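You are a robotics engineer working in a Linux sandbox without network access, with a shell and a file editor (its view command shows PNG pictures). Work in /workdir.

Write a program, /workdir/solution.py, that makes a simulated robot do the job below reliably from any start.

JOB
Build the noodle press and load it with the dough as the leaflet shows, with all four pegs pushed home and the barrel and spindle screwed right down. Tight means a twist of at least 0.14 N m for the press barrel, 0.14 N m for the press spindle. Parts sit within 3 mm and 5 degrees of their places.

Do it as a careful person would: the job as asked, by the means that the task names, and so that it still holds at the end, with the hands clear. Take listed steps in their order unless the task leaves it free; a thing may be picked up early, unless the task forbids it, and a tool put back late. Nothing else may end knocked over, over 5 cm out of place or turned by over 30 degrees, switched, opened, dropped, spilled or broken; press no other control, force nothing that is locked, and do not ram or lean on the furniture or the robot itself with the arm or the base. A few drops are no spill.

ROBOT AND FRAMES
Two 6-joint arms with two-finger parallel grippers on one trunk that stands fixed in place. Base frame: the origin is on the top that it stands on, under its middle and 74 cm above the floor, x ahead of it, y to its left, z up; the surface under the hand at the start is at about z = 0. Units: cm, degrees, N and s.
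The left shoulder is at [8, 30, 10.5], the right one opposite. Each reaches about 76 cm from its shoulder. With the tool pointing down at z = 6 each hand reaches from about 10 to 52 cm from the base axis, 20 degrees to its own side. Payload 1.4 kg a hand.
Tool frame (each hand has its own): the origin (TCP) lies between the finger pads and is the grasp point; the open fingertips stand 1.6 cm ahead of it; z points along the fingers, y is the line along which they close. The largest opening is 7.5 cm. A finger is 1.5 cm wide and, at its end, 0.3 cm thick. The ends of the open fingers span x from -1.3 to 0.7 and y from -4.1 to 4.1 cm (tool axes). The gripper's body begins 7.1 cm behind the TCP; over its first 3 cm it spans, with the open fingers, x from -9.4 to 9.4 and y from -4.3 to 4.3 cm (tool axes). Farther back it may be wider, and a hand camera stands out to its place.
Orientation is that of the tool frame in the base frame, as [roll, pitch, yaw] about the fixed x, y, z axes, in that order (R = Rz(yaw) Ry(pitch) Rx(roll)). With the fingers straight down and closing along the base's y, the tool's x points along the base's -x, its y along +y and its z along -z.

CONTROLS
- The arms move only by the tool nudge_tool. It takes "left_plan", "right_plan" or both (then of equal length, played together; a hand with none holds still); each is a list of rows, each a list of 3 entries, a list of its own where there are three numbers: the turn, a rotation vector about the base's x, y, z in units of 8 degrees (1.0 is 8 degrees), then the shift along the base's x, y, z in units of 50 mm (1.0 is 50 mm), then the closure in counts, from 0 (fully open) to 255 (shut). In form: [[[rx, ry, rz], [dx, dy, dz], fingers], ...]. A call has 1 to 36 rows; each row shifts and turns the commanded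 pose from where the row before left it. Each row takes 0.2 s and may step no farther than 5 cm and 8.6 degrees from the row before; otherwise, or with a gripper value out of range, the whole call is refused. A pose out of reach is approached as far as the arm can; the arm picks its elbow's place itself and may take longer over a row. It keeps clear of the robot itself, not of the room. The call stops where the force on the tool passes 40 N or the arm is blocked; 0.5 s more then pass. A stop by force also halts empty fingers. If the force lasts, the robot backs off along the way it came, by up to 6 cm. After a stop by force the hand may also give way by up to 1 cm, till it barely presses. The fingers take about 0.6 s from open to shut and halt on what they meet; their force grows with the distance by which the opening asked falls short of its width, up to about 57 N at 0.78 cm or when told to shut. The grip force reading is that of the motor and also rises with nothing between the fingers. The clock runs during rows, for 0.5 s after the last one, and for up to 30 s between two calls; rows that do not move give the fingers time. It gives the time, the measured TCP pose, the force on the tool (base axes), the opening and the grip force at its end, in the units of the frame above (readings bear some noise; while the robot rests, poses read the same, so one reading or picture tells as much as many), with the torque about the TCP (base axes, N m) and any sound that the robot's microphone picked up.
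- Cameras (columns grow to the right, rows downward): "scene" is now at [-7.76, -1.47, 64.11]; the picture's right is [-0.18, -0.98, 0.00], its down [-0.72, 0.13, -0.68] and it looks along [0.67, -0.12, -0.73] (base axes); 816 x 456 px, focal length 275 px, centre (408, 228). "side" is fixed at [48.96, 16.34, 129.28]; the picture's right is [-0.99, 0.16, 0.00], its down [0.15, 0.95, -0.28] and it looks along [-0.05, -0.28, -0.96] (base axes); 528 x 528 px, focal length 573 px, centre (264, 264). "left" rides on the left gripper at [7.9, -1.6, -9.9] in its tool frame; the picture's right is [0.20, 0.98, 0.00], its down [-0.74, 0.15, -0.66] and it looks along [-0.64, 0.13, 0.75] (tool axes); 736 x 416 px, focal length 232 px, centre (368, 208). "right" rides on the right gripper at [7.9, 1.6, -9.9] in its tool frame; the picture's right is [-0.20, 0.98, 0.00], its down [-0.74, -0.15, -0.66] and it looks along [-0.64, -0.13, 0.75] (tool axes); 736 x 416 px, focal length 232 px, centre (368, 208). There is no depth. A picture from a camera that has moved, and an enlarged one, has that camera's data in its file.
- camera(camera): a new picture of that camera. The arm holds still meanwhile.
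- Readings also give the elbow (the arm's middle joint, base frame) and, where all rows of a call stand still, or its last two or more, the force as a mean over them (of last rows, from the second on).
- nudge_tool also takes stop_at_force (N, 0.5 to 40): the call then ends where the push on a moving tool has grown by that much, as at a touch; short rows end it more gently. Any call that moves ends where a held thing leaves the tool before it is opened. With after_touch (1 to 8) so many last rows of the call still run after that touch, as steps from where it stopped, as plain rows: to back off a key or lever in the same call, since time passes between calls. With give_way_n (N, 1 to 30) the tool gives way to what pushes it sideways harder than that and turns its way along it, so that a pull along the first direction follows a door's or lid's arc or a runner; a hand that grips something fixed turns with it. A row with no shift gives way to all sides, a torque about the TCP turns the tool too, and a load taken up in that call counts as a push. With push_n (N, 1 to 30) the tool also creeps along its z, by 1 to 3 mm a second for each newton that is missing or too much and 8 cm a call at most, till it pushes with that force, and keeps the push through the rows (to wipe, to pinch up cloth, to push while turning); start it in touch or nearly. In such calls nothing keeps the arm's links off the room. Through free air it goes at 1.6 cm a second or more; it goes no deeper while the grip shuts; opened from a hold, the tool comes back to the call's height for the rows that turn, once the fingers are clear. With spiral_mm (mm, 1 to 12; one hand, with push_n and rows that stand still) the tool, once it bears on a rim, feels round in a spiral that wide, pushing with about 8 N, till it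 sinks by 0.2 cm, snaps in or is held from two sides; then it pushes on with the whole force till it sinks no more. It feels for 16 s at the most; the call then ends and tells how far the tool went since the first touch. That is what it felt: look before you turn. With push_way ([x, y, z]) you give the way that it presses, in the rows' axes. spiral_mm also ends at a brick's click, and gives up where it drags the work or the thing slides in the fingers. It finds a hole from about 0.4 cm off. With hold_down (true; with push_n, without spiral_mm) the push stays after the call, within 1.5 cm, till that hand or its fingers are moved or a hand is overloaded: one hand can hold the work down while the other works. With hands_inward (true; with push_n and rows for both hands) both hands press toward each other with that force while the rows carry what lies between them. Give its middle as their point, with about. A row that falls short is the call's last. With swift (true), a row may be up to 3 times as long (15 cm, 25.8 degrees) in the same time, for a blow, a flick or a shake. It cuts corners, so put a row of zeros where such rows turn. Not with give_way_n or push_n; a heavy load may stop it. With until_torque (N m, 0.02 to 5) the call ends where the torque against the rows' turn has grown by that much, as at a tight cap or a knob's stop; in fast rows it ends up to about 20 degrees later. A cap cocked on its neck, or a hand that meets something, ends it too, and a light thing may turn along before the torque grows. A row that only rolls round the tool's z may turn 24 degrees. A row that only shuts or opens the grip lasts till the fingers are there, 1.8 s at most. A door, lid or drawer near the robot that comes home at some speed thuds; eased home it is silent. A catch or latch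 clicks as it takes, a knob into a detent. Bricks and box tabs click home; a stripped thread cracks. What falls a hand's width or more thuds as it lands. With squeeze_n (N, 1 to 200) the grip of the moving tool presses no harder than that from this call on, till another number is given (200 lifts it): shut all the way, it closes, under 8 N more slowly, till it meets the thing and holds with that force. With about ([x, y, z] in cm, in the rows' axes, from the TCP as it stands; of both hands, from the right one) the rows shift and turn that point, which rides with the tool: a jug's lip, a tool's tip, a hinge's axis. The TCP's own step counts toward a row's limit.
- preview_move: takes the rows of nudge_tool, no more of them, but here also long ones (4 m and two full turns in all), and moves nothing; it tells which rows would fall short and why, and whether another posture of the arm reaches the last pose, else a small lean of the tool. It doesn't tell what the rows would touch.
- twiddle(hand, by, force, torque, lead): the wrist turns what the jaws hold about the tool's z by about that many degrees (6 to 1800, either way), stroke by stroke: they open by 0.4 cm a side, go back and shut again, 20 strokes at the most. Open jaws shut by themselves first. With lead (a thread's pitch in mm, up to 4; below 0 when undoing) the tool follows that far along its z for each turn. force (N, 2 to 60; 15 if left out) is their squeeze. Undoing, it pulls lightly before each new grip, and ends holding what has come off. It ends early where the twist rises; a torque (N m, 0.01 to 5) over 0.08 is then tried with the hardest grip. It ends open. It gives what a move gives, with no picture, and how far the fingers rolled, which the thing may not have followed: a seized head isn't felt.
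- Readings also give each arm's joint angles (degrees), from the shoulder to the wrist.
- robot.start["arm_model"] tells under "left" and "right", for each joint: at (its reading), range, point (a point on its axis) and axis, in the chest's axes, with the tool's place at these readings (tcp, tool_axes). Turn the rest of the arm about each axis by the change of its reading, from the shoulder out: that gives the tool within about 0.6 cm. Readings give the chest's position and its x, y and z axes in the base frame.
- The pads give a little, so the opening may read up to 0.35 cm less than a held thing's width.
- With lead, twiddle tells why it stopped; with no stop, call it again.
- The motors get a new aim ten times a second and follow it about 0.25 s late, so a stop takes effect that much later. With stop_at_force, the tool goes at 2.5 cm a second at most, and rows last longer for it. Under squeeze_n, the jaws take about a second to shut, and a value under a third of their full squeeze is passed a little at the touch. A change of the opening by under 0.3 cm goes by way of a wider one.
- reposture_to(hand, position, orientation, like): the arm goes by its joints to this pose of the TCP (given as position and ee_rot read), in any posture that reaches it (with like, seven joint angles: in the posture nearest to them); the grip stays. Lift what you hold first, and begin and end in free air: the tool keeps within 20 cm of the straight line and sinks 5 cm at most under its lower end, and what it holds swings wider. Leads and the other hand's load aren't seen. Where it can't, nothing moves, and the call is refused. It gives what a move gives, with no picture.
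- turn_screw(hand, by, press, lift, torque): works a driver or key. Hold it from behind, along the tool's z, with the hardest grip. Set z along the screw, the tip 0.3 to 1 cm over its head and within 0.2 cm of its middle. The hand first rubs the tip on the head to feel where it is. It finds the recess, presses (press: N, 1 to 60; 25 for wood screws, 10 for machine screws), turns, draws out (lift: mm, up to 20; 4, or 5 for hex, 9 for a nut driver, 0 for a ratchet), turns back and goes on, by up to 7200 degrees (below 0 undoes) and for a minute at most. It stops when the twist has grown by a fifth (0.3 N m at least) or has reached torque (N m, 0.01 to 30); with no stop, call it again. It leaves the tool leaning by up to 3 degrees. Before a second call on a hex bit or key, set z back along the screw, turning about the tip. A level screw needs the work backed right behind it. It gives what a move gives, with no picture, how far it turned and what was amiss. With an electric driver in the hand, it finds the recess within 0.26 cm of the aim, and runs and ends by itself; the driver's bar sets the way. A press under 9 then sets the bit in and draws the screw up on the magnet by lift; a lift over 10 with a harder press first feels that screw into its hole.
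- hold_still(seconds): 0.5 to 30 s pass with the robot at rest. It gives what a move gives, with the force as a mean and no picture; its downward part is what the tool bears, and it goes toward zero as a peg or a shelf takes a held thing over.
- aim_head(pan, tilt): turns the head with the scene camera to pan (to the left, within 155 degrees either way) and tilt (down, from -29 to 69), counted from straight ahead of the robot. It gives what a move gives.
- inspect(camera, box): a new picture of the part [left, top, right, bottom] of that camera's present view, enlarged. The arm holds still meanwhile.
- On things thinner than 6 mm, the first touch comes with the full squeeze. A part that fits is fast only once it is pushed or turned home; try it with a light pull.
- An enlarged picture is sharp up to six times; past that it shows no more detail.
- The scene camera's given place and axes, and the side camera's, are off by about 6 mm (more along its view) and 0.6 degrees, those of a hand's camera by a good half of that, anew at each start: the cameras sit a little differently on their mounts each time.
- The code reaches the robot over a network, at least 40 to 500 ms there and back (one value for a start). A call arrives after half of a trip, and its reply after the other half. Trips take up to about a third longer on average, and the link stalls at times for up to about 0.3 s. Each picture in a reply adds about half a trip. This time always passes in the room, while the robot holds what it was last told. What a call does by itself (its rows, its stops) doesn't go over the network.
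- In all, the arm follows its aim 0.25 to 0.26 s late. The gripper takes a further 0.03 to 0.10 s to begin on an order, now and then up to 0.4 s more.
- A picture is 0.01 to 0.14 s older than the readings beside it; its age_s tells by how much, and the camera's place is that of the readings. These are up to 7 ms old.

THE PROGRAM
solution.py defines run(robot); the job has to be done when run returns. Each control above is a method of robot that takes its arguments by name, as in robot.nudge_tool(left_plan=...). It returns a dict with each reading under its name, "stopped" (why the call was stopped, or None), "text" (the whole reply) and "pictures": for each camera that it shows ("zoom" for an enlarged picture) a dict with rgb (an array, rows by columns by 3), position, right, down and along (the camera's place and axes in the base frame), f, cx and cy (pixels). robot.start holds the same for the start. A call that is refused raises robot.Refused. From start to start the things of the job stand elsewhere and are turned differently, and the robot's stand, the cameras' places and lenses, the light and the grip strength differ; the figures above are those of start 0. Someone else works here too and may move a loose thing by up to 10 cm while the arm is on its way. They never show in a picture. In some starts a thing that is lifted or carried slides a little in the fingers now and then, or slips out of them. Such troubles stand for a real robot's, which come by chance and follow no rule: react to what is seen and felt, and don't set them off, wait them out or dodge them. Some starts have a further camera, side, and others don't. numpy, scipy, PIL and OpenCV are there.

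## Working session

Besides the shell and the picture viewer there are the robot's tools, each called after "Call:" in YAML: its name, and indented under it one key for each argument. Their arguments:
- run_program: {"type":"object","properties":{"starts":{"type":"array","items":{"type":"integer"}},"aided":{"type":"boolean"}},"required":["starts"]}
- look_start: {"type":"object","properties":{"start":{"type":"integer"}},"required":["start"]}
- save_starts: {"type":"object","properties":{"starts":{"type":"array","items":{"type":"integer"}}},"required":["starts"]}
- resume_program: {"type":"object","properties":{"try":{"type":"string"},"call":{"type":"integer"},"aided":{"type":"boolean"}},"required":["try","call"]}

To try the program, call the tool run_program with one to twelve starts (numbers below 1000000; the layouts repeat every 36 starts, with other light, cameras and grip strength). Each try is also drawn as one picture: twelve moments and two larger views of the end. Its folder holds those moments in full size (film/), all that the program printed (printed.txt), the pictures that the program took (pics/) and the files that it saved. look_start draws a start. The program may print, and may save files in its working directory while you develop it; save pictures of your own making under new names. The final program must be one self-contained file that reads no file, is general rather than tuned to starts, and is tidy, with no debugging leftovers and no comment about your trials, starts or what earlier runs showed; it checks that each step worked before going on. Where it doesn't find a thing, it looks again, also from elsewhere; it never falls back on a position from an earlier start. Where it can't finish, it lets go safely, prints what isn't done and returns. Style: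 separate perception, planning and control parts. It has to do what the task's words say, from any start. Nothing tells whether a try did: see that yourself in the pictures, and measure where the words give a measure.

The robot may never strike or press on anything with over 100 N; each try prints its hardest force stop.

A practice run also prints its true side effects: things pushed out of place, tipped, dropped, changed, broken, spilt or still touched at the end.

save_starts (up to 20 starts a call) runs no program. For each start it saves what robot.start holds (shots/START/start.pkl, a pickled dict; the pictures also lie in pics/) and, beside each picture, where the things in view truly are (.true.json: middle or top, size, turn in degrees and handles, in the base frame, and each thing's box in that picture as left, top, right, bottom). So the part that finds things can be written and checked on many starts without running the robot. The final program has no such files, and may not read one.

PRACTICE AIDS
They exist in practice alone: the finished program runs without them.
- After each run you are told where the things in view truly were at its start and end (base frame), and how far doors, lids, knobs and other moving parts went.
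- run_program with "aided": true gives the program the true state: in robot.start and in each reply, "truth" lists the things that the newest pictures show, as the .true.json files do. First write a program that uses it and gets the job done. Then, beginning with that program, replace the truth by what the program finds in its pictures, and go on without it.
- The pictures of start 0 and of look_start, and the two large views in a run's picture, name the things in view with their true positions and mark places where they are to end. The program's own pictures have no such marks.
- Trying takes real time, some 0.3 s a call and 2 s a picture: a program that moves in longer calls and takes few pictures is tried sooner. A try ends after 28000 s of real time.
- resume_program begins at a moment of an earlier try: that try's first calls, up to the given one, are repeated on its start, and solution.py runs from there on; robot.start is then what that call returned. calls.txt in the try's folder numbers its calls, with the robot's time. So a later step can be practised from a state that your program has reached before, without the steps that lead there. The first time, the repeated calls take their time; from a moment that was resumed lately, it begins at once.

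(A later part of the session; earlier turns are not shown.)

```bash
cd /workdir; cat src/32_finder.py src/40_eyes.py
```

```text
# ======================================================================
# Perception: finding things
# ======================================================================

# Mean and spread of log(red / green), log(green / blue) and log(green), against the grey of the table.
COLOURS = {'red wood': ((0.42, 0.33, -0.75), (0.075, 0.12, 0.65)),
           'pale wood': ((0.27, 0.50, -0.2), (0.055, 0.085, 0.6)),
           'tray wood': ((0.16, 0.29, -0.1), (0.04, 0.06, 0.5)),
           'dark wood': ((0.18, 0.09, -1.0), (0.07, 0.09, 0.4)),
           'brass': ((0.33, 1.25, -0.4), (0.16, 0.36, 0.9)),
           'white': ((0.02, 0.05, 0.5), (0.05, 0.09, 0.35)),
           'shaded white': ((0.08, 0.2, 0.0), (0.06, 0.13, 0.6)),
           'steel': ((0.0, -0.01, -0.3), (0.04, 0.05, 0.8))}
TABLE = np.array([(-6, -74), (68, 68)])


def grid(low, high, step):
    xs, ys = (np.arange(a, b + step / 2, step) for a, b in zip(low, high))
    return np.stack(np.meshgrid(xs, ys, [0.0]), -1).reshape(-1, 3)


class Colours:
    """How well each pixel of a view matches each material, from 0 to 1."""

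    def __init__(self, view):
        self.view = view
        self.logs = np.log(cv2.GaussianBlur(view.rgb, (0, 0), 0.8).astype(np.float32) + 4)
        table = grid((5, -55), (66, 55), 1.0)
        table = table[view.inside(view.project(table)) & (view.local(table)[:, 2] > 3)]
        table = table[~view.covered(table)]
        values = sample(self.logs, view.project(table)[None])[0] if len(table) > 200 else self.logs[::8, ::8]
        values = values.reshape(-1, 3)
        for tolerance in (0.3, 0.1):
            self.grey = np.median(values, 0) if tolerance < 0.2 else np.zeros(3)
            tint = np.ptp(values - self.grey, axis=1)
            values = values[tint <= max(tolerance, np.percentile(tint, 5))]
        self.grey = np.median(values, 0)

    def match(self, colour, points):
        """The match at the pixels of points, given as an array of shape (rows, columns, 3)."""
        pixels = self.view.project(points)
        cells = np.clip(np.round(pixels), 0, self.view.size - 1).astype(int)
        red, green, blue = np.moveaxis(self.logs[cells[..., 1], cells[..., 0]] - self.grey, -1, 0)
        mean, width = COLOURS[colour]
        off = sum(((value - m) / w) ** 2 for value, m, w in zip((red - green, green - blue, green), mean, width))
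        return np.where(self.view.inside(pixels, 0), 1 / (1 + (off / 5) ** 3), 0.0)


def resting_spread(world, thing, move, turn):
    """How far a thing's pose may be off: it lies flat, unless it lies across a tray's rim."""
    corners = apply(thing.T, thing.shape.vertices())
    floors = world.floor_at(corners[corners[:, 2] < corners[:, 2].min() + 1.2])
    leans = thing.kind in KIT and (np.ptp(floors) > 0 or 4 < tilt_of(thing.T) < 170)
    tilt, rise = (5.0, 0.35) if leans else (0.15, 0.04)
    if thing.kind.period == 0 and abs(thing.T[2, 2]) > 0.9:
        turn = 0.01
    return spread((tilt, tilt, turn), (move, move, rise))


def edge_on_spread(T, move):
    """How far a post may be off; as it is gripped edge-on, a picture then tells little of its distance and turn."""
    axes = np.kron(np.eye(2), T[:3, :3])
    return axes @ spread((0.15, 0.15, 0.3), (move, 0.04, 0.04)) @ axes.T


class Finder:
    """Finds things in a view by their colours and edges."""

    def __init__(self, view, world):
        self.view, self.world, self.colours = view, world, Colours(view)

    def guesses(self, kind, rest, area):
        """The few poses in an area at which a thing that rests so looks most likely."""
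        view, size = self.view, np.ptp(apply(rest, kind.shape.vertices()), axis=0)
        step = float(np.clip(size[:2].min() / 8, 0.4, 0.7)) if kind in KIT else 1.0
        spots = grid(*area, step)
        spots[:, 2] = self.world.floor_at(spots) * (kind in KIT)
        if kind.bulk < 12:
            spots = np.concatenate([spots] + [apply(T, grid((-11.5, -half), (11.5, half), step))
                                              for T, half in self.world.ledges()])
        middles = spots + UP * size[2] / 2
        around = grid((-1, -1), (1, 1), 1) * size[:2].min() * 0.3
        likely = (self.colours.match(kind.colour, middles[:, None] + around).mean(1) > 0.15)
        spots = spots[likely & (view.local(middles)[:, 2] > 4)]
        spots = spots[~view.covered(spots + UP * size[2] / 2)]
        if kind.period == 0 and abs(rest[2, 2]) > 0.9:
            sight_lines = spots - view.eye
            poses = shift(spots) @ rot_z(np.arctan2(sight_lines[:, 1], sight_lines[:, 0]) / RAD) @ rest
        else:
            pace = min(15.0, 1.5 * step / (size[:2].max() / 2) / RAD)
            yaws = np.arange(0, kind.period if rest is ORIGIN else 360, pace) if kind in KIT else np.arange(-130, -50, pace)
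            poses = (shift(spots)[:, None] @ rot_z(yaws) @ rest).reshape(-1, 4, 4)
        colour = np.concatenate([self.colours.match(kind.colour, apply(some, kind.core)).mean(1)
                                 for some in np.array_split(poses, len(poses) // 5000 + 1)])
        chosen = np.argsort(-colour)[:12000]
        chosen = chosen[colour[chosen] > 0.3]
        poses, score = poses[chosen], np.sqrt(colour[chosen])
        eyes = (inverse(poses) @ np.r_[view.eye, 1])[:, :3]
        _, groups = np.unique(np.round(unit(eyes) * 4) @ [1, 10, 100], return_inverse=True)
        for group in np.unique(groups):
            members = np.flatnonzero(groups == group)
            points, tangents, weights = kind.shape.visible_edges(eyes[members].mean(0), 90)
            pixels = view.project(apply(poses[members], points))
            ahead = view.project(apply(poses[members], points + 0.1 * tangents))
            edges = view.edge_map(0.75 * step * view.pixels_per_cm(poses[members[0], :3, 3]))
            score[members] *= edges.at(pixels, ahead - pixels) @ weights / weights.sum()
        picks = []
        if kind is POST and rest is ORIGIN:
            picks = [tray.T @ slot for tray in self.world.all(FRAME_TRAY) for slot in RACK]
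        while len(picks) < 2 + 2 * KIT.get(kind, 1) and len(score) and score.max() > 0.04:
            picks.append(poses[score.argmax()])
            near = np.linalg.norm(poses[:, :3, 3] - picks[-1][:3, 3], axis=1) < 3 * step
            score[near & (np.sum(poses[:, :3, :3] * picks[-1][:3, :3], (1, 2)) > 2)] = 0
        return picks

    def rate(self, thing, others):
        """Lays a thing on the view's edges, and tells how well the view bears it out, from 0 to 1."""
        sight = Sight(self.view, thing.shape, thing, [(other.shape, other) for other in others])
        doubt = resting_spread(self.world, thing, 0.5, min(25, 150 / thing.kind.bulk))
        quality = locate([sight], thing, [doubt, doubt], (0.35, 0.15))
        if thing.kind is SPINDLE:
            quality = find_bar([sight], thing)
        return quality * self.looks_like(thing, sight)

    def looks_like(self, thing, sight):
        """Near 1 if enough of the thing is in sight and has its colour."""
        core = apply(thing.T, thing.kind.core)
        seen = self.view.inside(self.view.project(core)) & ~sight.hidden(core)
        if seen.mean() < 0.3:
            return 0.0
        colour = self.colours.match(thing.kind.colour, core[seen]).mean()
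        return float(min(1.0, 0.15 + 1.2 * colour) * min(1.0, 0.55 + 0.6 * seen.mean()))

    def shows(self, points, without=None):
        """Which points the view shows, for all that is known to stand in the way."""
        others = [(thing.shape, thing) for thing in self.world.things if thing is not without]
        hidden = Sight(self.view, None, None, others).hidden(points)
        return self.view.inside(self.view.project(points)) & (self.view.local(points)[:, 2] > 3) & ~hidden

    def review(self):
        """Forgets the parts that the view should show and doesn't, and follows those that have shifted."""
        for thing in list(self.world.things):
            if self.shows(apply(thing.T, thing.kind.core), thing).mean() > (0.6 if thing.kind in KIT else 0.2):
                seen = copy.copy(thing)
                if self.rate(seen, [other for other in self.world.things if other is not thing]) < 0.42:
                    if thing.kind in KIT:
                        self.world.things.remove(thing)
                elif length(seen.centre - thing.centre) > 0.5:
                    thing.T = seen.T

    def find_trays(self):
        """Finds both trays, and from them how high and how level the camera truly is."""
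        trays = [Thing(kind, T) for kind, ys in ((FRAME_TRAY, (5, 66)), (FITTINGS_TRAY, (-60, -5)))
                 for T in self.guesses(kind, ORIGIN, np.c_[(24, 50), ys])[:1]]
        for tray in trays:
            tray.cov = resting_spread(self.world, tray, 3, 8)
        self.view.camera.cov = spread(0.7, 0.7)
        qualities = fit([Sight(self.view, tray.shape, tray) for tray in trays], (1.2, 0.8, 0.5, 0.3, 0.15))
        self.view.camera.cov = None
        self.world.things += [Thing(tray.kind, tray.T) for tray, quality in zip(trays, qualities) if quality > 0.4]

    def find(self, wanted, area=TABLE):
        """Adds to the world what it finds of the wanted kinds, up to so many of each."""
        wanted, added = dict(wanted), []
        for lying, good in ((False, 0.54), (True, 0.6)):
            found = []
            for kind in (kind for kind, count in wanted.items() if count > 0):
                for rest in kind.rests[1:] if lying else kind.rests[:1]:
                    found += [self.world.new_thing(kind, T) for T in self.guesses(kind, rest, area)]
            rated = [(self.rate(thing, self.world.things), thing) for thing in found]
            for score, thing in sorted(rated, key=lambda pair: -pair[0] - 0.004 * pair[1].kind.bulk):
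                if score > good - 0.1 and wanted[thing.kind] > 0 and not self.clashes(thing):
                    if self.rate(thing, self.world.things) > good and not self.clashes(thing):
                        self.world.things.append(thing)
                        added.append(thing)
                        wanted[thing.kind] -= 1
        return added

    def clashes(self, thing):
        """Whether a thing would be off the table, inside another, or only another's picture."""
        core, eye = apply(thing.T, thing.kind.core), self.view.eye
        for shape, T in self.world.bodies():
            if np.mean(Obstacles([(shape, T)]).gap(core[:, None]) < -0.1) > (0.3 if shape is LEAFLET else 0.15):
                return True
        behind = eye + 2 * (core - eye)
        for other in self.world.things:
            if other.kind.colour == thing.kind.colour or (thing.kind is DIE and other.kind in (BED, BEAM, BASE)):
                back = inverse(other.T)
                if other.shape.hides(apply(back, eye), apply(back, behind)).mean() > 0.6:
                    return True
        return False


# ======================================================================
# Perception: looking with the robot's cameras
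# ======================================================================

def camera_pose(picture):
    T = shift(picture['position'])
    T[:3, :3] = Rotation.from_matrix(np.c_[picture['right'], picture['down'], picture['along']]).as_matrix()
    return T


def stitch(wide, tiles, zoom):
    """One large picture from a wide one and enlarged parts of it."""
    size = tuple(np.round(np.array(wide['rgb'].shape[1::-1]) * zoom).astype(int))
    rgb = cv2.resize(wide['rgb'], size, interpolation=cv2.INTER_CUBIC)
    cx, cy, f = wide['cx'] * zoom, wide['cy'] * zoom, wide['f'] * zoom
    for tile in tiles:
        k = tile['f'] / f
        M = np.array([[k, 0, tile['cx'] - 0.5 - k * (cx - 0.5)], [0, k, tile['cy'] - 0.5 - k * (cy - 0.5)]])
        cv2.warpAffine(tile['rgb'], M, size, rgb, cv2.INTER_LINEAR | cv2.WARP_INVERSE_MAP, cv2.BORDER_TRANSPARENT)
    return {'rgb': rgb, 'f': f, 'cx': cx, 'cy': cy}


class Eyes:
    """Keeps the world and the arms' models up to date with what the cameras show."""
    SEEN, HELD = 0.45, 0.3      # how well a view has to bear out a thing on the table, and one in the hand
    NEAR = 30.0      # a hand's camera finds things up to so far away

    def __init__(self, robot, world, arms):
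        self.robot, self.world, self.arms = robot, world, arms
        self.scene = None      # the scene camera; the head stays where it is, so its pose is learnt once
        self.lenses = {}       # each camera's latest view

    def picture(self, camera):
        return self.robot.camera(camera=camera)['pictures'][camera]

    def enlarged(self, camera, view, low, high):
        """An enlarged picture that takes in these corners (pixels) of a camera's view."""
        size = view.size * np.clip(np.max((high - low) / view.size), 0.17, 1.0)
        corner = np.clip((low + high - size) / 2, 0, view.size - size)
        box = [int(round(value)) for value in np.r_[corner, corner + size]]
        return self.robot.inspect(camera=camera, box=box)['pictures']['zoom']

    def arm_covers(self, without=None):
        covers = [(arm_shape(arm.model, arm.q), ORIGIN, 0.4) for arm in self.arms if arm is not without]
        return covers + [(ARM_FEET, ORIGIN, 0.3)]

    def survey(self, area=TABLE):
        """A sharp view of an area of the table by the scene camera."""
        wide = self.picture('scene')
        self.scene = self.scene or Estimate(camera_pose(wide))
        view = self.lenses['scene'] = View(wide, self.scene)
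        pixels = view.project(np.r_[grid(*area, 2.0), [(52, np.clip(y, *area[:, 1]), 26) for y in (0, 60)]])
        low, high = np.clip([pixels.min(0), pixels.max(0)], 0, view.size)
        zoom = 8 / 3
        tile = view.size / zoom
        xs, ys = (np.linspace(a, max(a, b - t), int(np.ceil((b - a) / t))) for a, b, t in zip(low, high, tile))
        tiles = [self.enlarged('scene', view, np.array(corner), corner + tile) for corner in itertools.product(xs, ys)]
        return View(stitch(wide, tiles, zoom), self.scene, self.arm_covers())

    def sights(self, view, estimates):
        """A sight for each thing whose middle is in view; estimates maps things to their poses."""
        pairs = [(thing.shape, estimate) for thing, estimate in estimates.items()]
        sights = {}
        for thing, estimate in estimates.items():
            points = apply(estimate.T, thing.shape.vertices())
            if np.any(view.inside(view.project(points), -150) & (view.local(points)[:, 2] > 3)):
                sights[thing] = Sight(view, thing.shape, estimate, [pair for pair in pairs if pair[1] is not estimate])
        return sights

    def map_table(self, view):
        """Finds trays and parts, and settles the scene camera's pose by all of them together."""
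        finder = Finder(view, self.world)
        finder.find_trays()
        finder.find(KIT)
        for thing in self.world.things:
            thing.cov = resting_spread(self.world, thing, 2, 8)
        self.scene.cov = spread(0.3, 0.3)
        fit(list(self.sights(view, {thing: thing for thing in self.world.things}).values()))
        for estimate in self.world.things + [self.scene]:
            estimate.cov = None
        self.world.rack_posts()
        return self.blind_spots(finder)

    def review_table(self):
        """Looks the table over anew; gives the spots on it that the scene camera doesn't show."""
        finder = Finder(self.survey(), self.world)
        finder.review()
        finder.find(self.world.missing())
        self.world.rack_posts()
        return self.blind_spots(finder)

    def blind_spots(self, finder):
        spots = grid(*TABLE, 2.5) + UP
        spots = spots[Obstacles(self.world.bodies()).gap(spots[:, None]) > 0.5]
        return spots, ~finder.shows(spots)

    def search_near(self, arm):
        """Looks for the missing parts with a hand's camera."""
        views = self.hand_views(arm)
        self.place_camera(arm, views)
        eye = views[0].eye[:2]
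        area = np.clip([eye - self.NEAR, eye + self.NEAR], *TABLE)
        Finder(views[0], self.world).find(self.world.missing(), area)

    def near_sight(self, arm, q, spots):
        """Which spots a hand's camera would show from close by, with the arm in a posture."""
        camera = Estimate(arm.model.tool(q) @ arm.model.mount)
        covers = [(shape, T, 0.0) for shape, T in self.world.bodies()] + [(hand_shape(OPEN), arm.model.tool(q), 0.5)]
        view = self.lenses[arm.side].seen_from(camera, covers)
        view.riders = []
        shown = (view.inside(view.project(spots), 30) & (view.local(spots)[:, 2] > 3)
                 & (np.linalg.norm(spots[:, :2] - view.eye[:2], axis=1) < self.NEAR - 3))
        shown[shown] = ~view.covered(spots[shown])
        return shown

    def calibrate_fingers(self, arm):
        """Learns how the hand camera sits from its picture of the open fingers."""
        mount = Estimate(arm.model.mount, spread(0.3, 0.3))
        sight = Sight(View(self.picture(arm.side), mount), finger_outline(), Estimate(ORIGIN))
        align([sight], mount)
        quality, = fit([sight], (0.3, 0.15, 0.1), {mount: arm.model.mount})
        if quality > self.SEEN:
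            arm.model.mount = mount.T
        return quality > self.SEEN

    def hand_views(self, arm, focus=None):
        """The hand camera's view, and an enlarged one of the points of focus."""
        camera, back = arm.model.camera(arm.q), inverse(arm.model.mount)
        riders = [(hand_shape(arm.opening), back, 0.12)]
        views = [View(self.picture(arm.side), camera, self.arm_covers(arm), riders)]
        self.lenses[arm.side] = views[0]
        if focus is not None:
            pixels = views[0].project(focus)
            picture = self.enlarged(arm.side, views[0], pixels.min(0) - 25, pixels.max(0) + 25)
            views.append(View(picture, camera, views[0].covers, riders))
        return views

    def measure_held(self, arm, views):
        """Corrects where the held part sits in the hand; gives how well the views show it."""
        held, to_tool = arm.held, inverse(arm.tool)
        covers = [(thing.shape, to_tool @ thing.T, 0.1) for thing in self.world.things]
        sights = [Sight(view.seen_from(Estimate(arm.model.mount), covers), held.shape, held) for view in views]
        firm = (0.8, 0.4, 0.8)      # a part seen end-on hardly shows its lean, so that is trusted till it has slipped
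        doubts = [spread(firm, (0.15, 0.06, 0.15)), spread(firm, (0.8, 0.1, 0.8)), spread((3, 12, 5), (0.7, 0.15, 0.7))]
        if held.kind.give:      # its squashed outline says little about its distance
            axis = np.r_[0, 0, 0, held.T[:3, 2]]
            doubts = [spread(0.5, 0.02) + np.outer(axis, axis) * slide ** 2 for slide in (0.15, 0.5)] + doubts[2:]
        held.T = arm.taken
        quality = locate(sights, held, doubts, (0.35, 0.18, 0.09), 0.5 if held.kind.give else 0.62)
        if quality < self.HELD:
            held.T = arm.taken
        if np.any(np.greater(distance_between(arm.taken, held.T), (0.45, 2))):
            arm.taken = held.T
        if np.any(np.greater(distance_between(inverse(arm.grip.pose), held.T), (0.8, 7))):
            arm.grip = arm.grip._replace(pose=inverse(held.T))
        for view in views:
            view.riders.append((held.shape, inverse(arm.model.mount) @ held.T, 0.1))
        return quality

    def place_camera(self, arm, views, loose=()):
        """Fits the hand camera to the known things, and teaches the arm's model; loose things don't count."""
        camera = views[0].camera
        start, doubt = camera.T, camera.cov
        for press in filter(self.world.is_press, self.world.things):
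            press.T = level(shift(-press.T[2, 3] * UP) @ press.T)
        best = None
        for wide in (False, True):
            estimates = {thing: Estimate(thing.T, resting_spread(self.world, thing, 0.2, 0.7))
                         for thing in self.world.things}
            for thing in loose:
                if thing and (wide or not self.world.is_press(thing)):
                    estimates[thing].cov = resting_spread(self.world, thing, 1.0, 8)
            by_view = [self.sights(view, estimates) for view in views]
            camera.T, camera.cov = start, 4 * doubt
            if wide:
                align(list(by_view[0].values()), camera)
            camera.cov = doubt
            sights = [sight for sights in by_view for sight in sights.values()]
            fit(sights, (0.5, 0.25, 0.1), {camera: start})
            weight = sum(sight.weights.sum() for sight in sights)
            quality = sum(sight.weights @ sight.support for sight in sights) / (weight + 10)
            if best is None or quality > best[0]:
                best = quality, camera.T, camera.cov, estimates, by_view
            if quality > 0.62:
                break
        quality, camera.T, camera.cov, estimates, by_view = best
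        if quality > 0.35:
            arm.model.learn(arm.q, camera)
        else:
            camera.T = start
        camera.cov = None
        return quality, estimates

    def measure(self, thing, views, doubts):
        """Corrects a thing's pose if the views show it; gives how well they do."""
        estimate = Estimate(thing.T)
        others = [(other.shape, other) for other in self.world.things if other is not thing]
        sights = [Sight(view, thing.shape, estimate, others) for view in views]
        quality = locate(sights, estimate, doubts, (0.4, 0.2, 0.09), 0.66)
        if thing.kind is SPINDLE:
            quality = find_bar(sights, estimate)
        if quality > self.SEEN:
            thing.T = estimate.T
        return quality

    def look(self, arm, thing=None, focus=None):
        """Looks with a hand's camera; tells whether it shows the held part, and the thing if one is given."""
        views = self.views = self.hand_views(arm, focus)
        if arm.held and self.measure_held(arm, views) < self.HELD:
            return False
        edge_on = thing and thing.kind is POST and thing.upright()
        quality, estimates = self.place_camera(arm, views, [] if edge_on else [thing])
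        if not thing:
            return bool(arm.held) or quality > self.SEEN
        before, thing.T = thing.T, estimates[thing].T
        if edge_on:
            for tray in self.world.all(FRAME_TRAY):
                thing.T = racked(thing.T, estimates[tray].T)
            doubts = [edge_on_spread(thing.T, move) for move in (0.25, 0.8)]
        else:
            near = (0.2, 0.8) if self.world.is_press(thing) else (0.4, 3)
            doubts = [resting_spread(self.world, thing, *size) for size in (near, (0.8, min(15, 80 / thing.kind.bulk)))]
        if self.measure(thing, views, doubts) > self.SEEN:
            return True
        thing.T = before
        return False

    def head_view(self, focus):
        """An enlarged view of some points by the scene camera, whose pose may be corrected by what it shows."""
        wide = self.lenses['scene']
        pixels = wide.project(focus)
        picture = self.enlarged('scene', wide, pixels.min(0) - 15, pixels.max(0) + 15)
        return View(picture, Estimate(self.scene.T, spread(0.2, 0.3)), self.arm_covers())

    def look_from_head(self, arm, focus):
        """Measures the held part against the press with the scene camera; tells whether it shows both."""
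        if self.measure_held(arm, self.hand_views(arm)) < self.HELD:
            return False
        press, view = self.world.one(BASE), self.head_view(focus)
        head, hand = view.camera, arm.model.camera(arm.q)
        self.views = [view]
        load = Shape().joined(arm.held.shape, inverse(arm.model.mount) @ arm.held.T)
        sights = [Sight(view, press.shape, press, [(load, hand)]), Sight(view, load, hand, [(press.shape, press)])]
        expected = {head: head.T, hand: hand.T}
        align(sights[:1], head, 400)
        align(sights[1:], hand, 400)
        seen = min(fit(sights, (0.4, 0.2, 0.1), expected)) > self.SEEN
        if seen:
            arm.model.learn(arm.q, hand)
        return seen

    def look_at_seat(self, arm, seat, place, doubts):
        """Measures a part that is expected at a place in the base's frame; gives its pose there, or None."""
        press, taken = self.world.one(BASE), self.world.seated.get(seat)
        corners = apply(press.T @ place, seat.kind.shape.vertices())
        views = self.views = self.hand_views(arm, corners if seat.kind.bulk < 12 else None)
        self.world.set_seat(seat, place)
        self.place_camera(arm, views, [press])
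        self.measure(press, views, [spread((0.15, 0.15, 0.8), (0.2, 0.2, 0.06)), spread((0.2, 0.2, 2), (0.5, 0.5, 0.1))])
        self.world.set_seat(seat, None)
        part = Thing(seat.kind, press.T @ place)
        quality = self.measure(part, views, doubts)
        self.world.set_seat(seat, taken)
        found = inverse(press.T) @ part.T
        return found if quality > self.SEEN and seat.distance(found) > -0.45 else None

    def dough_in_barrel(self):
        """Whether the scene camera shows the dough's white top down in the barrel."""
        press = self.world.one(BASE)
        view = self.head_view(apply(press.T, press.shape.vertices()))
        self.views = [view]
        sights = [Sight(view, press.shape, press)]
        align(sights, view.camera, 400)
        fit(sights)
        eye = apply(inverse(press.T), view.eye)
        top = grid((-1.2, -1.2), (1.2, 1.2), 0.2) + PLUNGER_Z * UP
        mouth = top + (eye - top) * (BARREL_TOP - PLUNGER_Z) / (eye[2] - PLUNGER_Z)
        top = top[(np.hypot(*top[:, :2].T) < 1.3) & (np.hypot(*mouth[:, :2].T) < 1.7)]
        return Colours(view).match('shaded white', apply(press.T, top)[None]).mean() > 0.5
```

```bash
cd /workdir; cat dev/sub.py; cat dev/dry.py; cat dev/off.py; cat dev/l.sh; sed -n 1,212p src/50_room.py
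```

```text
def sub(f,a,b,n=1):
    import glob
    f=glob.glob('/workdir/src/%s*.py'%f)[0] if f[0].isdigit() else '/workdir/'+f
    s=open(f).read(); assert a in s,(f,a[:80]); open(f,'w').write(s.replace(a,b,n))
def cut(f,a,b,new):
    "replaces from marker a up to (not including) marker b; b None = end of file"
    import glob
    f=glob.glob('/workdir/src/%s*.py'%f)[0] if f[0].isdigit() else '/workdir/'+f
    s=open(f).read(); i=s.index(a); j=s.index(b,i+1) if b else len(s); open(f,'w').write(s[:i]+new+s[j:])
exec(open('/workdir/dev/off.py').read())
import json
NAMES={'press base':BASE,'press post':POST,'steel bowl':BOWL,'press bed':BED,'noodle die':DIE,'rice dough':DOUGH,'press plunger':PLUNGER,'press beam':BEAM,'press peg':PEG,'press barrel':BARREL,'press spindle':SPINDLE,'fittings tray':FITTINGS_TRAY,'frame tray':FRAME_TRAY}
def truth_world(s):
    seen={}
    for f in glob.glob('/workdir/shots/%d/pics/*.true.json'%s):
        for t in json.load(open(f))['things']:
            if t['name'] in NAMES: seen[(t['name'],tuple(t['centre']))]=t
    out=[]
    for t in seen.values():
        k=NAMES[t['name']]; T=shift(t['centre'])@rot_z(t['yaw'])@shift(-k.shape.middle())
        if k not in KIT: T[2,3]=0
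        out.append(Thing(k,T))
    return out
def fresh(s):
    job=Job(Rob(_R())); job.world.things[:]=truth_world(s)
    for a in job.arms: a.q=a.aim=Planner.PARK.copy()
    return job
def dry(s):
    global _LOG
    _LOG=open('/dev/null','w')
    job=fresh(s); P=job.planner; W=job.world; out=[]; t=time.process_time()
    miss=dict(W.missing())
    try:
        P.choose_site(); out.append(ps(P.site)[:-6]+' cpu%.0f'%(time.process_time()-t))
        for _ in range(12):
            way=P.way_for_base(); mv,tn=distance_between(way[0],way[-1]); arrived=mv<1.5 and tn<6
            ob=P.in_the_way(way[:1] if arrived else way)
            if ob: m=P.move_off_site(ob[0]); ob[0].T=m.put; out.append('off:'+ob[0].kind.name)
            elif arrived: break
            else: m=P.move_along(way); W.one(BASE).T=m.put[-1]; out.append('base%s%.0f'%(m.arm.side[0],m.cost))
        P.site=W.one(BASE).T; P.reserved=P.site[None]
        for seat in LEAFLET_ORDER:
            txt=seat.kind.name[:4]
            if W.all(seat.kind):
                for _ in range(4):
                    m=P.move_to_seat(seat); txt+=m.arm.side[0].upper()+'%.0f'%m.cost
                    if m.put is None: W.things.remove(m.part); break
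                    m.part.T=m.put
            W.set_seat(seat,seat.pose)
            if seat.kind is PEG: a,h=P.pinch_for(seat); txt+='p%.0f'%total(h)
            if seat.kind in TURNING_GRIPS: u=P.turning_for(seat); txt+='t%.0f/%.0f'%(u.span,u.cost)
            out.append(txt)
    except Stuck as e: out.append('STUCK '+str(e))
    print(s,[k.name for k in miss] or '',' '.join(out),'cpu %.0f'%(time.process_time()-t),flush=True)
if __name__=='__main__':
    for s in sys.argv[1:]: dry(int(s))
# offline: job=offline('runs/012_start4','ready')
import os,pickle,sys,time,glob
os.makedirs('/tmp/off',exist_ok=True); os.chdir('/tmp/off')
exec(''.join(open(f).read() for f in sorted(glob.glob('/workdir/src/*.py')))+open('/workdir/dev/harness.py').read())
_LOG=sys.stdout
class _R:
    start=pickle.load(open('/workdir/shots/0/start.pkl','rb')); Refused=Exception
def offline(run,name):
    job=Job(Rob(_R())); load(job,'/workdir/%s/st_%s.pkl'%(run,name)); job.planner.reserved=job.planner.site[None] if job.planner.site is not None else None; return job
#!/bin/sh
# dev/l.sh RUN_START [from-regex] : log without the plain moves
sed -n "/${2:-STATE ready\\|RESUMED}/,\$p" /workdir/runs/$1/log.txt | grep -v "${3:-  mv \\|  route\\|shut}" | cut -c1-${4:-190}


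# ======================================================================
# Planning: free room and ways through it
# ======================================================================

class Stuck(Exception):
    """A step can't be done as things stand."""


FOLDED = np.array([-20.0, 78, 72, 90, 0])      # the outer five joints of an arm that is drawn in and up


def arm_balls(model, q, opening):
    """Centres and radii of balls that cover fingertips, fingers, palm and links, for many postures."""
    frames = model.frames(q)
    finger = FINGER_POINTS + np.multiply.outer(np.broadcast_to(opening, len(q)), [[0, 0.5, 0]])
    fingers = apply(frames[6], np.concatenate([finger, finger * [1, -1, 1]], 1))
    tips = np.tile(FINGER_POINTS[:, 2] > -1.5, 2)
    links = np.concatenate([apply(frames[joint], balls[:, :3]) for joint, balls in LINK_BALLS.items()], 1)
    return [(fingers[:, tips], 0.0), (fingers[:, ~tips], 0.0),
            (apply(frames[6], model.palm[:, :3]), model.palm[:, 3]),
            (links, np.concatenate(list(LINK_BALLS.values()))[:, 3])]


def self_gap(linkage, q, opening):
    """How much nearer the robot would let the hand come to the feet, the shoulder and the upper arm."""
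    finger = np.array([(-0.3, 0.1, -0.25), (0, 1.7, -5.9), (-4.3, -1.8, -6.4)])
    finger = finger + np.multiply.outer(np.broadcast_to(opening, len(q)), [[0, 0.5, 0]])
    camera = np.tile([8.5, -2 * linkage.sign, -11.1], (len(q), 1, 1))
    frames = linkage.frames(q)
    centres = apply(frames[6], np.concatenate([finger, finger * [1, -1, 1], camera], 1))
    from_feet = np.min([np.abs(centres - [6, y, 0]) for y in (-30, 30)], 0) - [0, 6.9, 4.5]
    from_shoulder = centres - apply(frames[1], [(0, 0, 0)]) + 0.6 * UP
    from_upper_arm = np.abs(apply(inverse(frames[1]), centres) - 13 * UP) - 13 * UP
    gaps = np.min([np.linalg.norm(np.maximum(from_feet, 0), axis=-1) - 3.7, np.linalg.norm(from_shoulder, axis=-1) - 4.5,
                   np.linalg.norm(np.maximum(from_upper_arm, 0), axis=-1) - 3.8], 0)
    return (gaps - [1.6, 1.5, 4.9, 1.6, 1.5, 4.9, 2.2]).min(1)


def arm_shape(model, q):
    """An arm's bulk as convex solids."""
    _, (fingers, _), (palm, radii), _ = arm_balls(model, q[None], OPEN)
    frames = model.frames(q)
    groups = [(apply(frames[joint], balls[:, :3]), balls[:, 3]) for joint, balls in LINK_BALLS.items()]
    tips = apply(frames[6], [(0, side * 4.1, 1.6) for side in (-1, 1)])
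    groups += [(palm[0], radii), (np.r_[fingers[0], tips], np.zeros(len(fingers[0]) + 2))]
    rays = unit([ray for ray in itertools.product((-1, 0, 1), repeat=3) if any(ray)])
    shape = Shape()
    for centres, radii in groups:
        outermost = np.argmax(centres @ rays.T + radii[:, None], 0)
        shape.solid(centres[outermost] + (radii[outermost, None] + 0.2) * rays)
    return shape


class Room:
    """The room that one arm has. Its fingers may touch the handled thing, which stands on floor."""
    LEAST = np.array([0.03, 0.25, 0.35, 1.0])
    WANTED = np.array([0.8, 1.3, 1.8, 3.0])
    CRUISING = np.array([2.5, 8.0])      # gap to things and height above the table on the way

    def __init__(self, model, bodies, handled=(), floor=0.0):
        self.model, self.floor = model, floor
        self.others, self.handled = Obstacles(bodies), Obstacles(handled)

    def gaps(self, q, opening):
        """The gaps of fingertips, fingers, palm and links to things, and their heights."""
        groups = arm_balls(self.model, q, opening)
        gaps = np.stack([self.others.gap(*group) for group in groups], 1)
        gaps[:, 2] = np.minimum(gaps[:, 2], self_gap(self.model.linkage, q, opening) - 0.15)
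        for k in (2, 3):
            gaps[:, k] = np.minimum(gaps[:, k], self.handled.gap(*groups[k]))
        (palm, radii), (links, thickness) = groups[2:]
        upper_arm = len(LINK_BALLS[1])
        apart = np.linalg.norm(palm[:, :, None] - links[:, None, :upper_arm], axis=-1)
        gaps[:, 3] = np.minimum(gaps[:, 3], (apart - radii[:, None] - thickness[:upper_arm]).min((1, 2)))
        return gaps, np.stack([(centres[..., 2] - radii).min(1) for centres, radii in groups], 1)

    def reach_cost(self, tools):
        q = self.model.solve(tools)
        margin = self.model.linkage.margin(q)
        near = np.maximum(margin, 0)
        return q, np.where(margin > 0, 2 * np.exp(-near / 7) + 3 * np.exp(-near / 2), np.inf)

    def cost(self, tools, opening):
        """How cramped the arm is with its tool at each of these poses; infinite where it can't be."""
        q, cost = self.reach_cost(tools)
        reached = np.isfinite(cost)
        if reached.any():
            gaps, heights = self.gaps(q[reached], np.broadcast_to(opening, cost.shape)[reached])
            heights -= self.floor
            heights[:, 0] += np.where(heights[:, 0] > 0.05, 1, -1)
            gaps = np.minimum(gaps, heights)
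            cramped = 3 * np.sum(np.maximum(1 - gaps / self.WANTED, 0) ** 2, 1)
            cost[reached] += np.where((gaps < self.LEAST).any(1), np.inf, cramped)
        return cost

    def leeway(self, q, opening, load):
        """The least gap and height of the arm and of the points that it carries in its tool's frame."""
        gaps, heights = self.gaps(q, opening)
        leeway = np.c_[gaps.min(1), heights.min(1)]
        if load is not None:
            points = apply(self.model.tool(q), load)
            leeway = np.minimum(leeway, np.c_[self.others.gap(points), points[..., 2].min(1)])
        return leeway

    def way_out(self, T, opening, load=None):
        """The end of the best straight move, up or back, that gets the tool clear of things."""
        backward = -T[:3, 2]
        flat = unit(backward * [1, 1, 0] + 0.05 * UP)
        best = -np.inf, T
        for direction in unit([UP, UP + backward, backward, flat + backward, flat]):
            tools = shift(np.outer(np.arange(0, 9.1, 0.75), direction)) @ T
            q, cost = self.reach_cost(tools)
            count = np.isfinite(np.cumsum(cost[1:])).sum() + 1
            if count > 1 and np.isfinite(q[0]).all():
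                gaps, heights = self.leeway(q[:count], opening, load).T
                worst = np.minimum.accumulate(np.minimum(gaps - min(gaps[0], 1.0), 0))
                scores = 6 * worst + gaps + 0.3 * np.minimum(heights, self.CRUISING[1])
                best = max(best, (scores.max(), tools[scores.argmax()]), key=lambda pair: pair[0])
        return best[1]

    def detours(self, start, goal, count, wild, random):
        """Postures beside the straight way. Unless wild, they leave the tool's tilt as it is."""
        linkage = self.model.linkage
        line = start + np.clip(random.uniform(-0.3, 1.3, (count, 1)), 0, 1) * (goal - start)
        tools = linkage.tool(line)
        offsets = (random.normal(size=(count, 3)) * [0.7, 0.7, 0.5] + 0.7 * UP) * random.uniform(2, 18, (count, 1))
        nodes = linkage.solve(shift(offsets) @ tools)
        folded = np.c_[line[:, 0], np.tile(FOLDED, (count, 1))]
        nodes = np.where(np.isfinite(nodes), nodes, line)
        nodes += min(1, 3 * wild) * random.random((count, 1)) ** 2 * (folded - nodes)
        return nodes + wild * random.normal(size=nodes.shape) * random.random((count, 1)) * [25, 25, 30, 45, 45, 70]

    def exits(self, start):
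        """Postures that lie straight above, behind and around one."""
        T = self.model.linkage.tool(start)
        rays = (rot_z(np.arange(0, 360, 45))[:, None] @ rot_y([-10, -45]))[..., :3, 0].reshape(-1, 3)
        q = self.model.linkage.solve(shift(np.r_[8 * rays, [4 * UP, 9 * UP, 15 * UP, -8 * T[:3, 2]]]) @ T)
        return q[np.isfinite(q).all(1)]

    def route(self, start, goal, opening, load=None):
        """Postures that lead from start to goal with room to spare, on straight lines of the joints."""
        linkage = self.model.linkage
        ends = np.array([start, goal])
        end_leeway = self.leeway(ends, opening, load)
        least_margin = min(linkage.margin(ends).min(), 5) - 1
        random = np.random.default_rng(0)

        def free(q):
            away = np.linalg.norm((q[:, None] - ends) * JOINT_SCALE, axis=-1)
            needed = np.minimum(self.CRUISING, (end_leeway + away[..., None] * [0.15, 0.5 * slack]).min(1))
            return np.all(self.leeway(q, opening, load) > needed * slack - 0.25, 1) & (linkage.margin(q) > least_margin)

        for count, slack, wild in ((40, 1.0, 0), (100, 0.8, 0.15), (200, 0.6, 0.4), (400, 0.4, 1)):
            if free(joint_line(start, goal)).all():
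                return ends
            trees = [Tree(end, free, self.exits(end)) for end in ends]
            for k, target in enumerate(self.detours(start, goal, count, wild, random)):
                one, other = trees[::-1] if k % 2 else trees
                one.grow(target)
                if other.grow(one.nodes[-1]):
                    return shortened(trees[0].last_branch()[::-1] + trees[1].last_branch()[1:], free)
        raise Stuck('there is no free way for the arm')


JOINT_SCALE = np.array([0.7, 0.7, 0.6, 0.35, 0.35, 0.2])      # about how many cm a degree moves the hand


def joint_line(a, b):
    return np.linspace(a, b, int(length((b - a) * JOINT_SCALE) / 1.3) + 3)


class Tree:
    """Postures that are linked to a root by free lines."""

    def __init__(self, root, free, first_targets):
        self.nodes, self.parents, self.free = [root], [None], free
        for target in first_targets:
            self.grow(target, 0)

    def grow(self, target, parent=None):
        """Goes from the nearest node toward a target as far as the way is free; tells whether it gets there."""
        if parent is None:
            parent = np.linalg.norm((np.array(self.nodes) - target) * JOINT_SCALE, axis=1).argmin()
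        line = joint_line(self.nodes[parent], target)
        steps = np.cumprod(self.free(line[1:])).sum()
        arrived = steps == len(line) - 1
        if arrived or steps > 2:
            for step in list(range(6, steps - 2, 6)) + [steps if arrived else steps - 1]:
                self.nodes.append(line[step])
                self.parents.append(parent)
                parent = len(self.nodes) - 1
        return arrived

    def last_branch(self):
        branch = [len(self.nodes) - 1]
        while self.parents[branch[-1]] is not None:
            branch.append(self.parents[branch[-1]])
        return [self.nodes[k] for k in branch]


def shortened(way, free):
    """The way without the corners that can be cut."""
    for _ in range(2):
        fine, way = np.concatenate([joint_line(a, b)[:-1:4] for a, b in zip(way, way[1:])] + [way[-1:]]), way[:1]
        at, way = 0, list(way)
        while at < len(fine) - 1:
            at = next((k for k in range(len(fine) - 1, at + 1, -1) if free(joint_line(fine[at], fine[k])).all()), at + 1)
            way.append(fine[at])
        way.reverse()
    return np.array(way)
```

```bash
cd /workdir; for r in 036_start1 036_start0 036_start8; do echo $r; grep STATE runs/$r/log.txt | awk '{printf "%s %s %s %s | ",$1,$2,$4,$6}'; echo; grep -o 'cpu [0-9.]*' runs/$r/log.txt | awk '{s+=$2} END {print "cpu",s}'; ls runs/$r/pics | wc -l; done; free -m; du -sh runs; df -h /workdir | tail -1
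```

```text
036_start1
#77 t252 ready 766 | #94 t314 base 833 | #132 t394 s00 952 | #240 t623 s01 1299 | #262 t675 s02 1352 | #289 t743 s03 1426 | #325 t820 s04 1504 | #339 t859 t04 1533 | #394 t982 s05 1654 | #408 t1025 t05 1684 | #443 t1110 s06 1756 | #473 t1175 s07 1816 | #605 t1523 t07 2125 | #714 t1804 s08 2342 | #739 t1865 s09 2388 | #761 t1922 s10 2432 | #780 t1965 s11 2472 | #791 t1994 t11 2492 | #832 t2097 s12 2576 | #847 t2140 t12 2603 | #875 t2208 s13 2662 | #1016 t2584 t13 3010 | 
cpu 65.8
678
036_start0
#45 t146 ready 681 | #63 t202 base 735 | #115 t298 s00 902 | #236 t538 s01 1295 | #258 t581 s02 1343 | #305 t670 s03 1449 | #420 t882 s04 1701 | #433 t915 t04 1725 | #475 t1013 s05 1814 | #488 t1047 t05 1839 | #517 t1103 s06 1885 | #548 t1161 s07 1941 | #689 t1466 t07 2223 | #716 t1528 s08 2271 | #741 t1575 s09 2308 | #789 t1681 s10 2399 | #809 t1717 s11 2429 | #822 t1750 t11 2453 | #859 t1834 s12 2522 | 
cpu 75.5
564
036_start8
#36 t92 ready 635 | #86 t215 base 778 | #131 t286 s00 894 | #255 t516 s01 1249 | #280 t567 s02 1311 | #307 t625 s03 1377 | #335 t680 s04 1438 | #348 t711 t04 1466 | #368 t752 s05 1510 | #380 t782 t05 1534 | #401 t822 s06 1574 | #430 t877 s07 1630 | #534 t1107 t07 1860 | #650 t1317 s08 2043 | #677 t1373 s09 2099 | #702 t1428 s10 2149 | #748 t1511 s11 2225 | #760 t1538 t11 2245 | #801 t1621 s12 2316 | #813 t1646 t12 2336 | #843 t1704 s13 2391 | #965 t1996 t13 2694 | 
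cpu 61.4
658
               total        used        free      shared  buff/cache   available
Mem:            3984         323        3713          13         142        3661
Swap:              0           0           0
2.2G	runs
/dev/vda        252G  3.7G   78G   5% /
```

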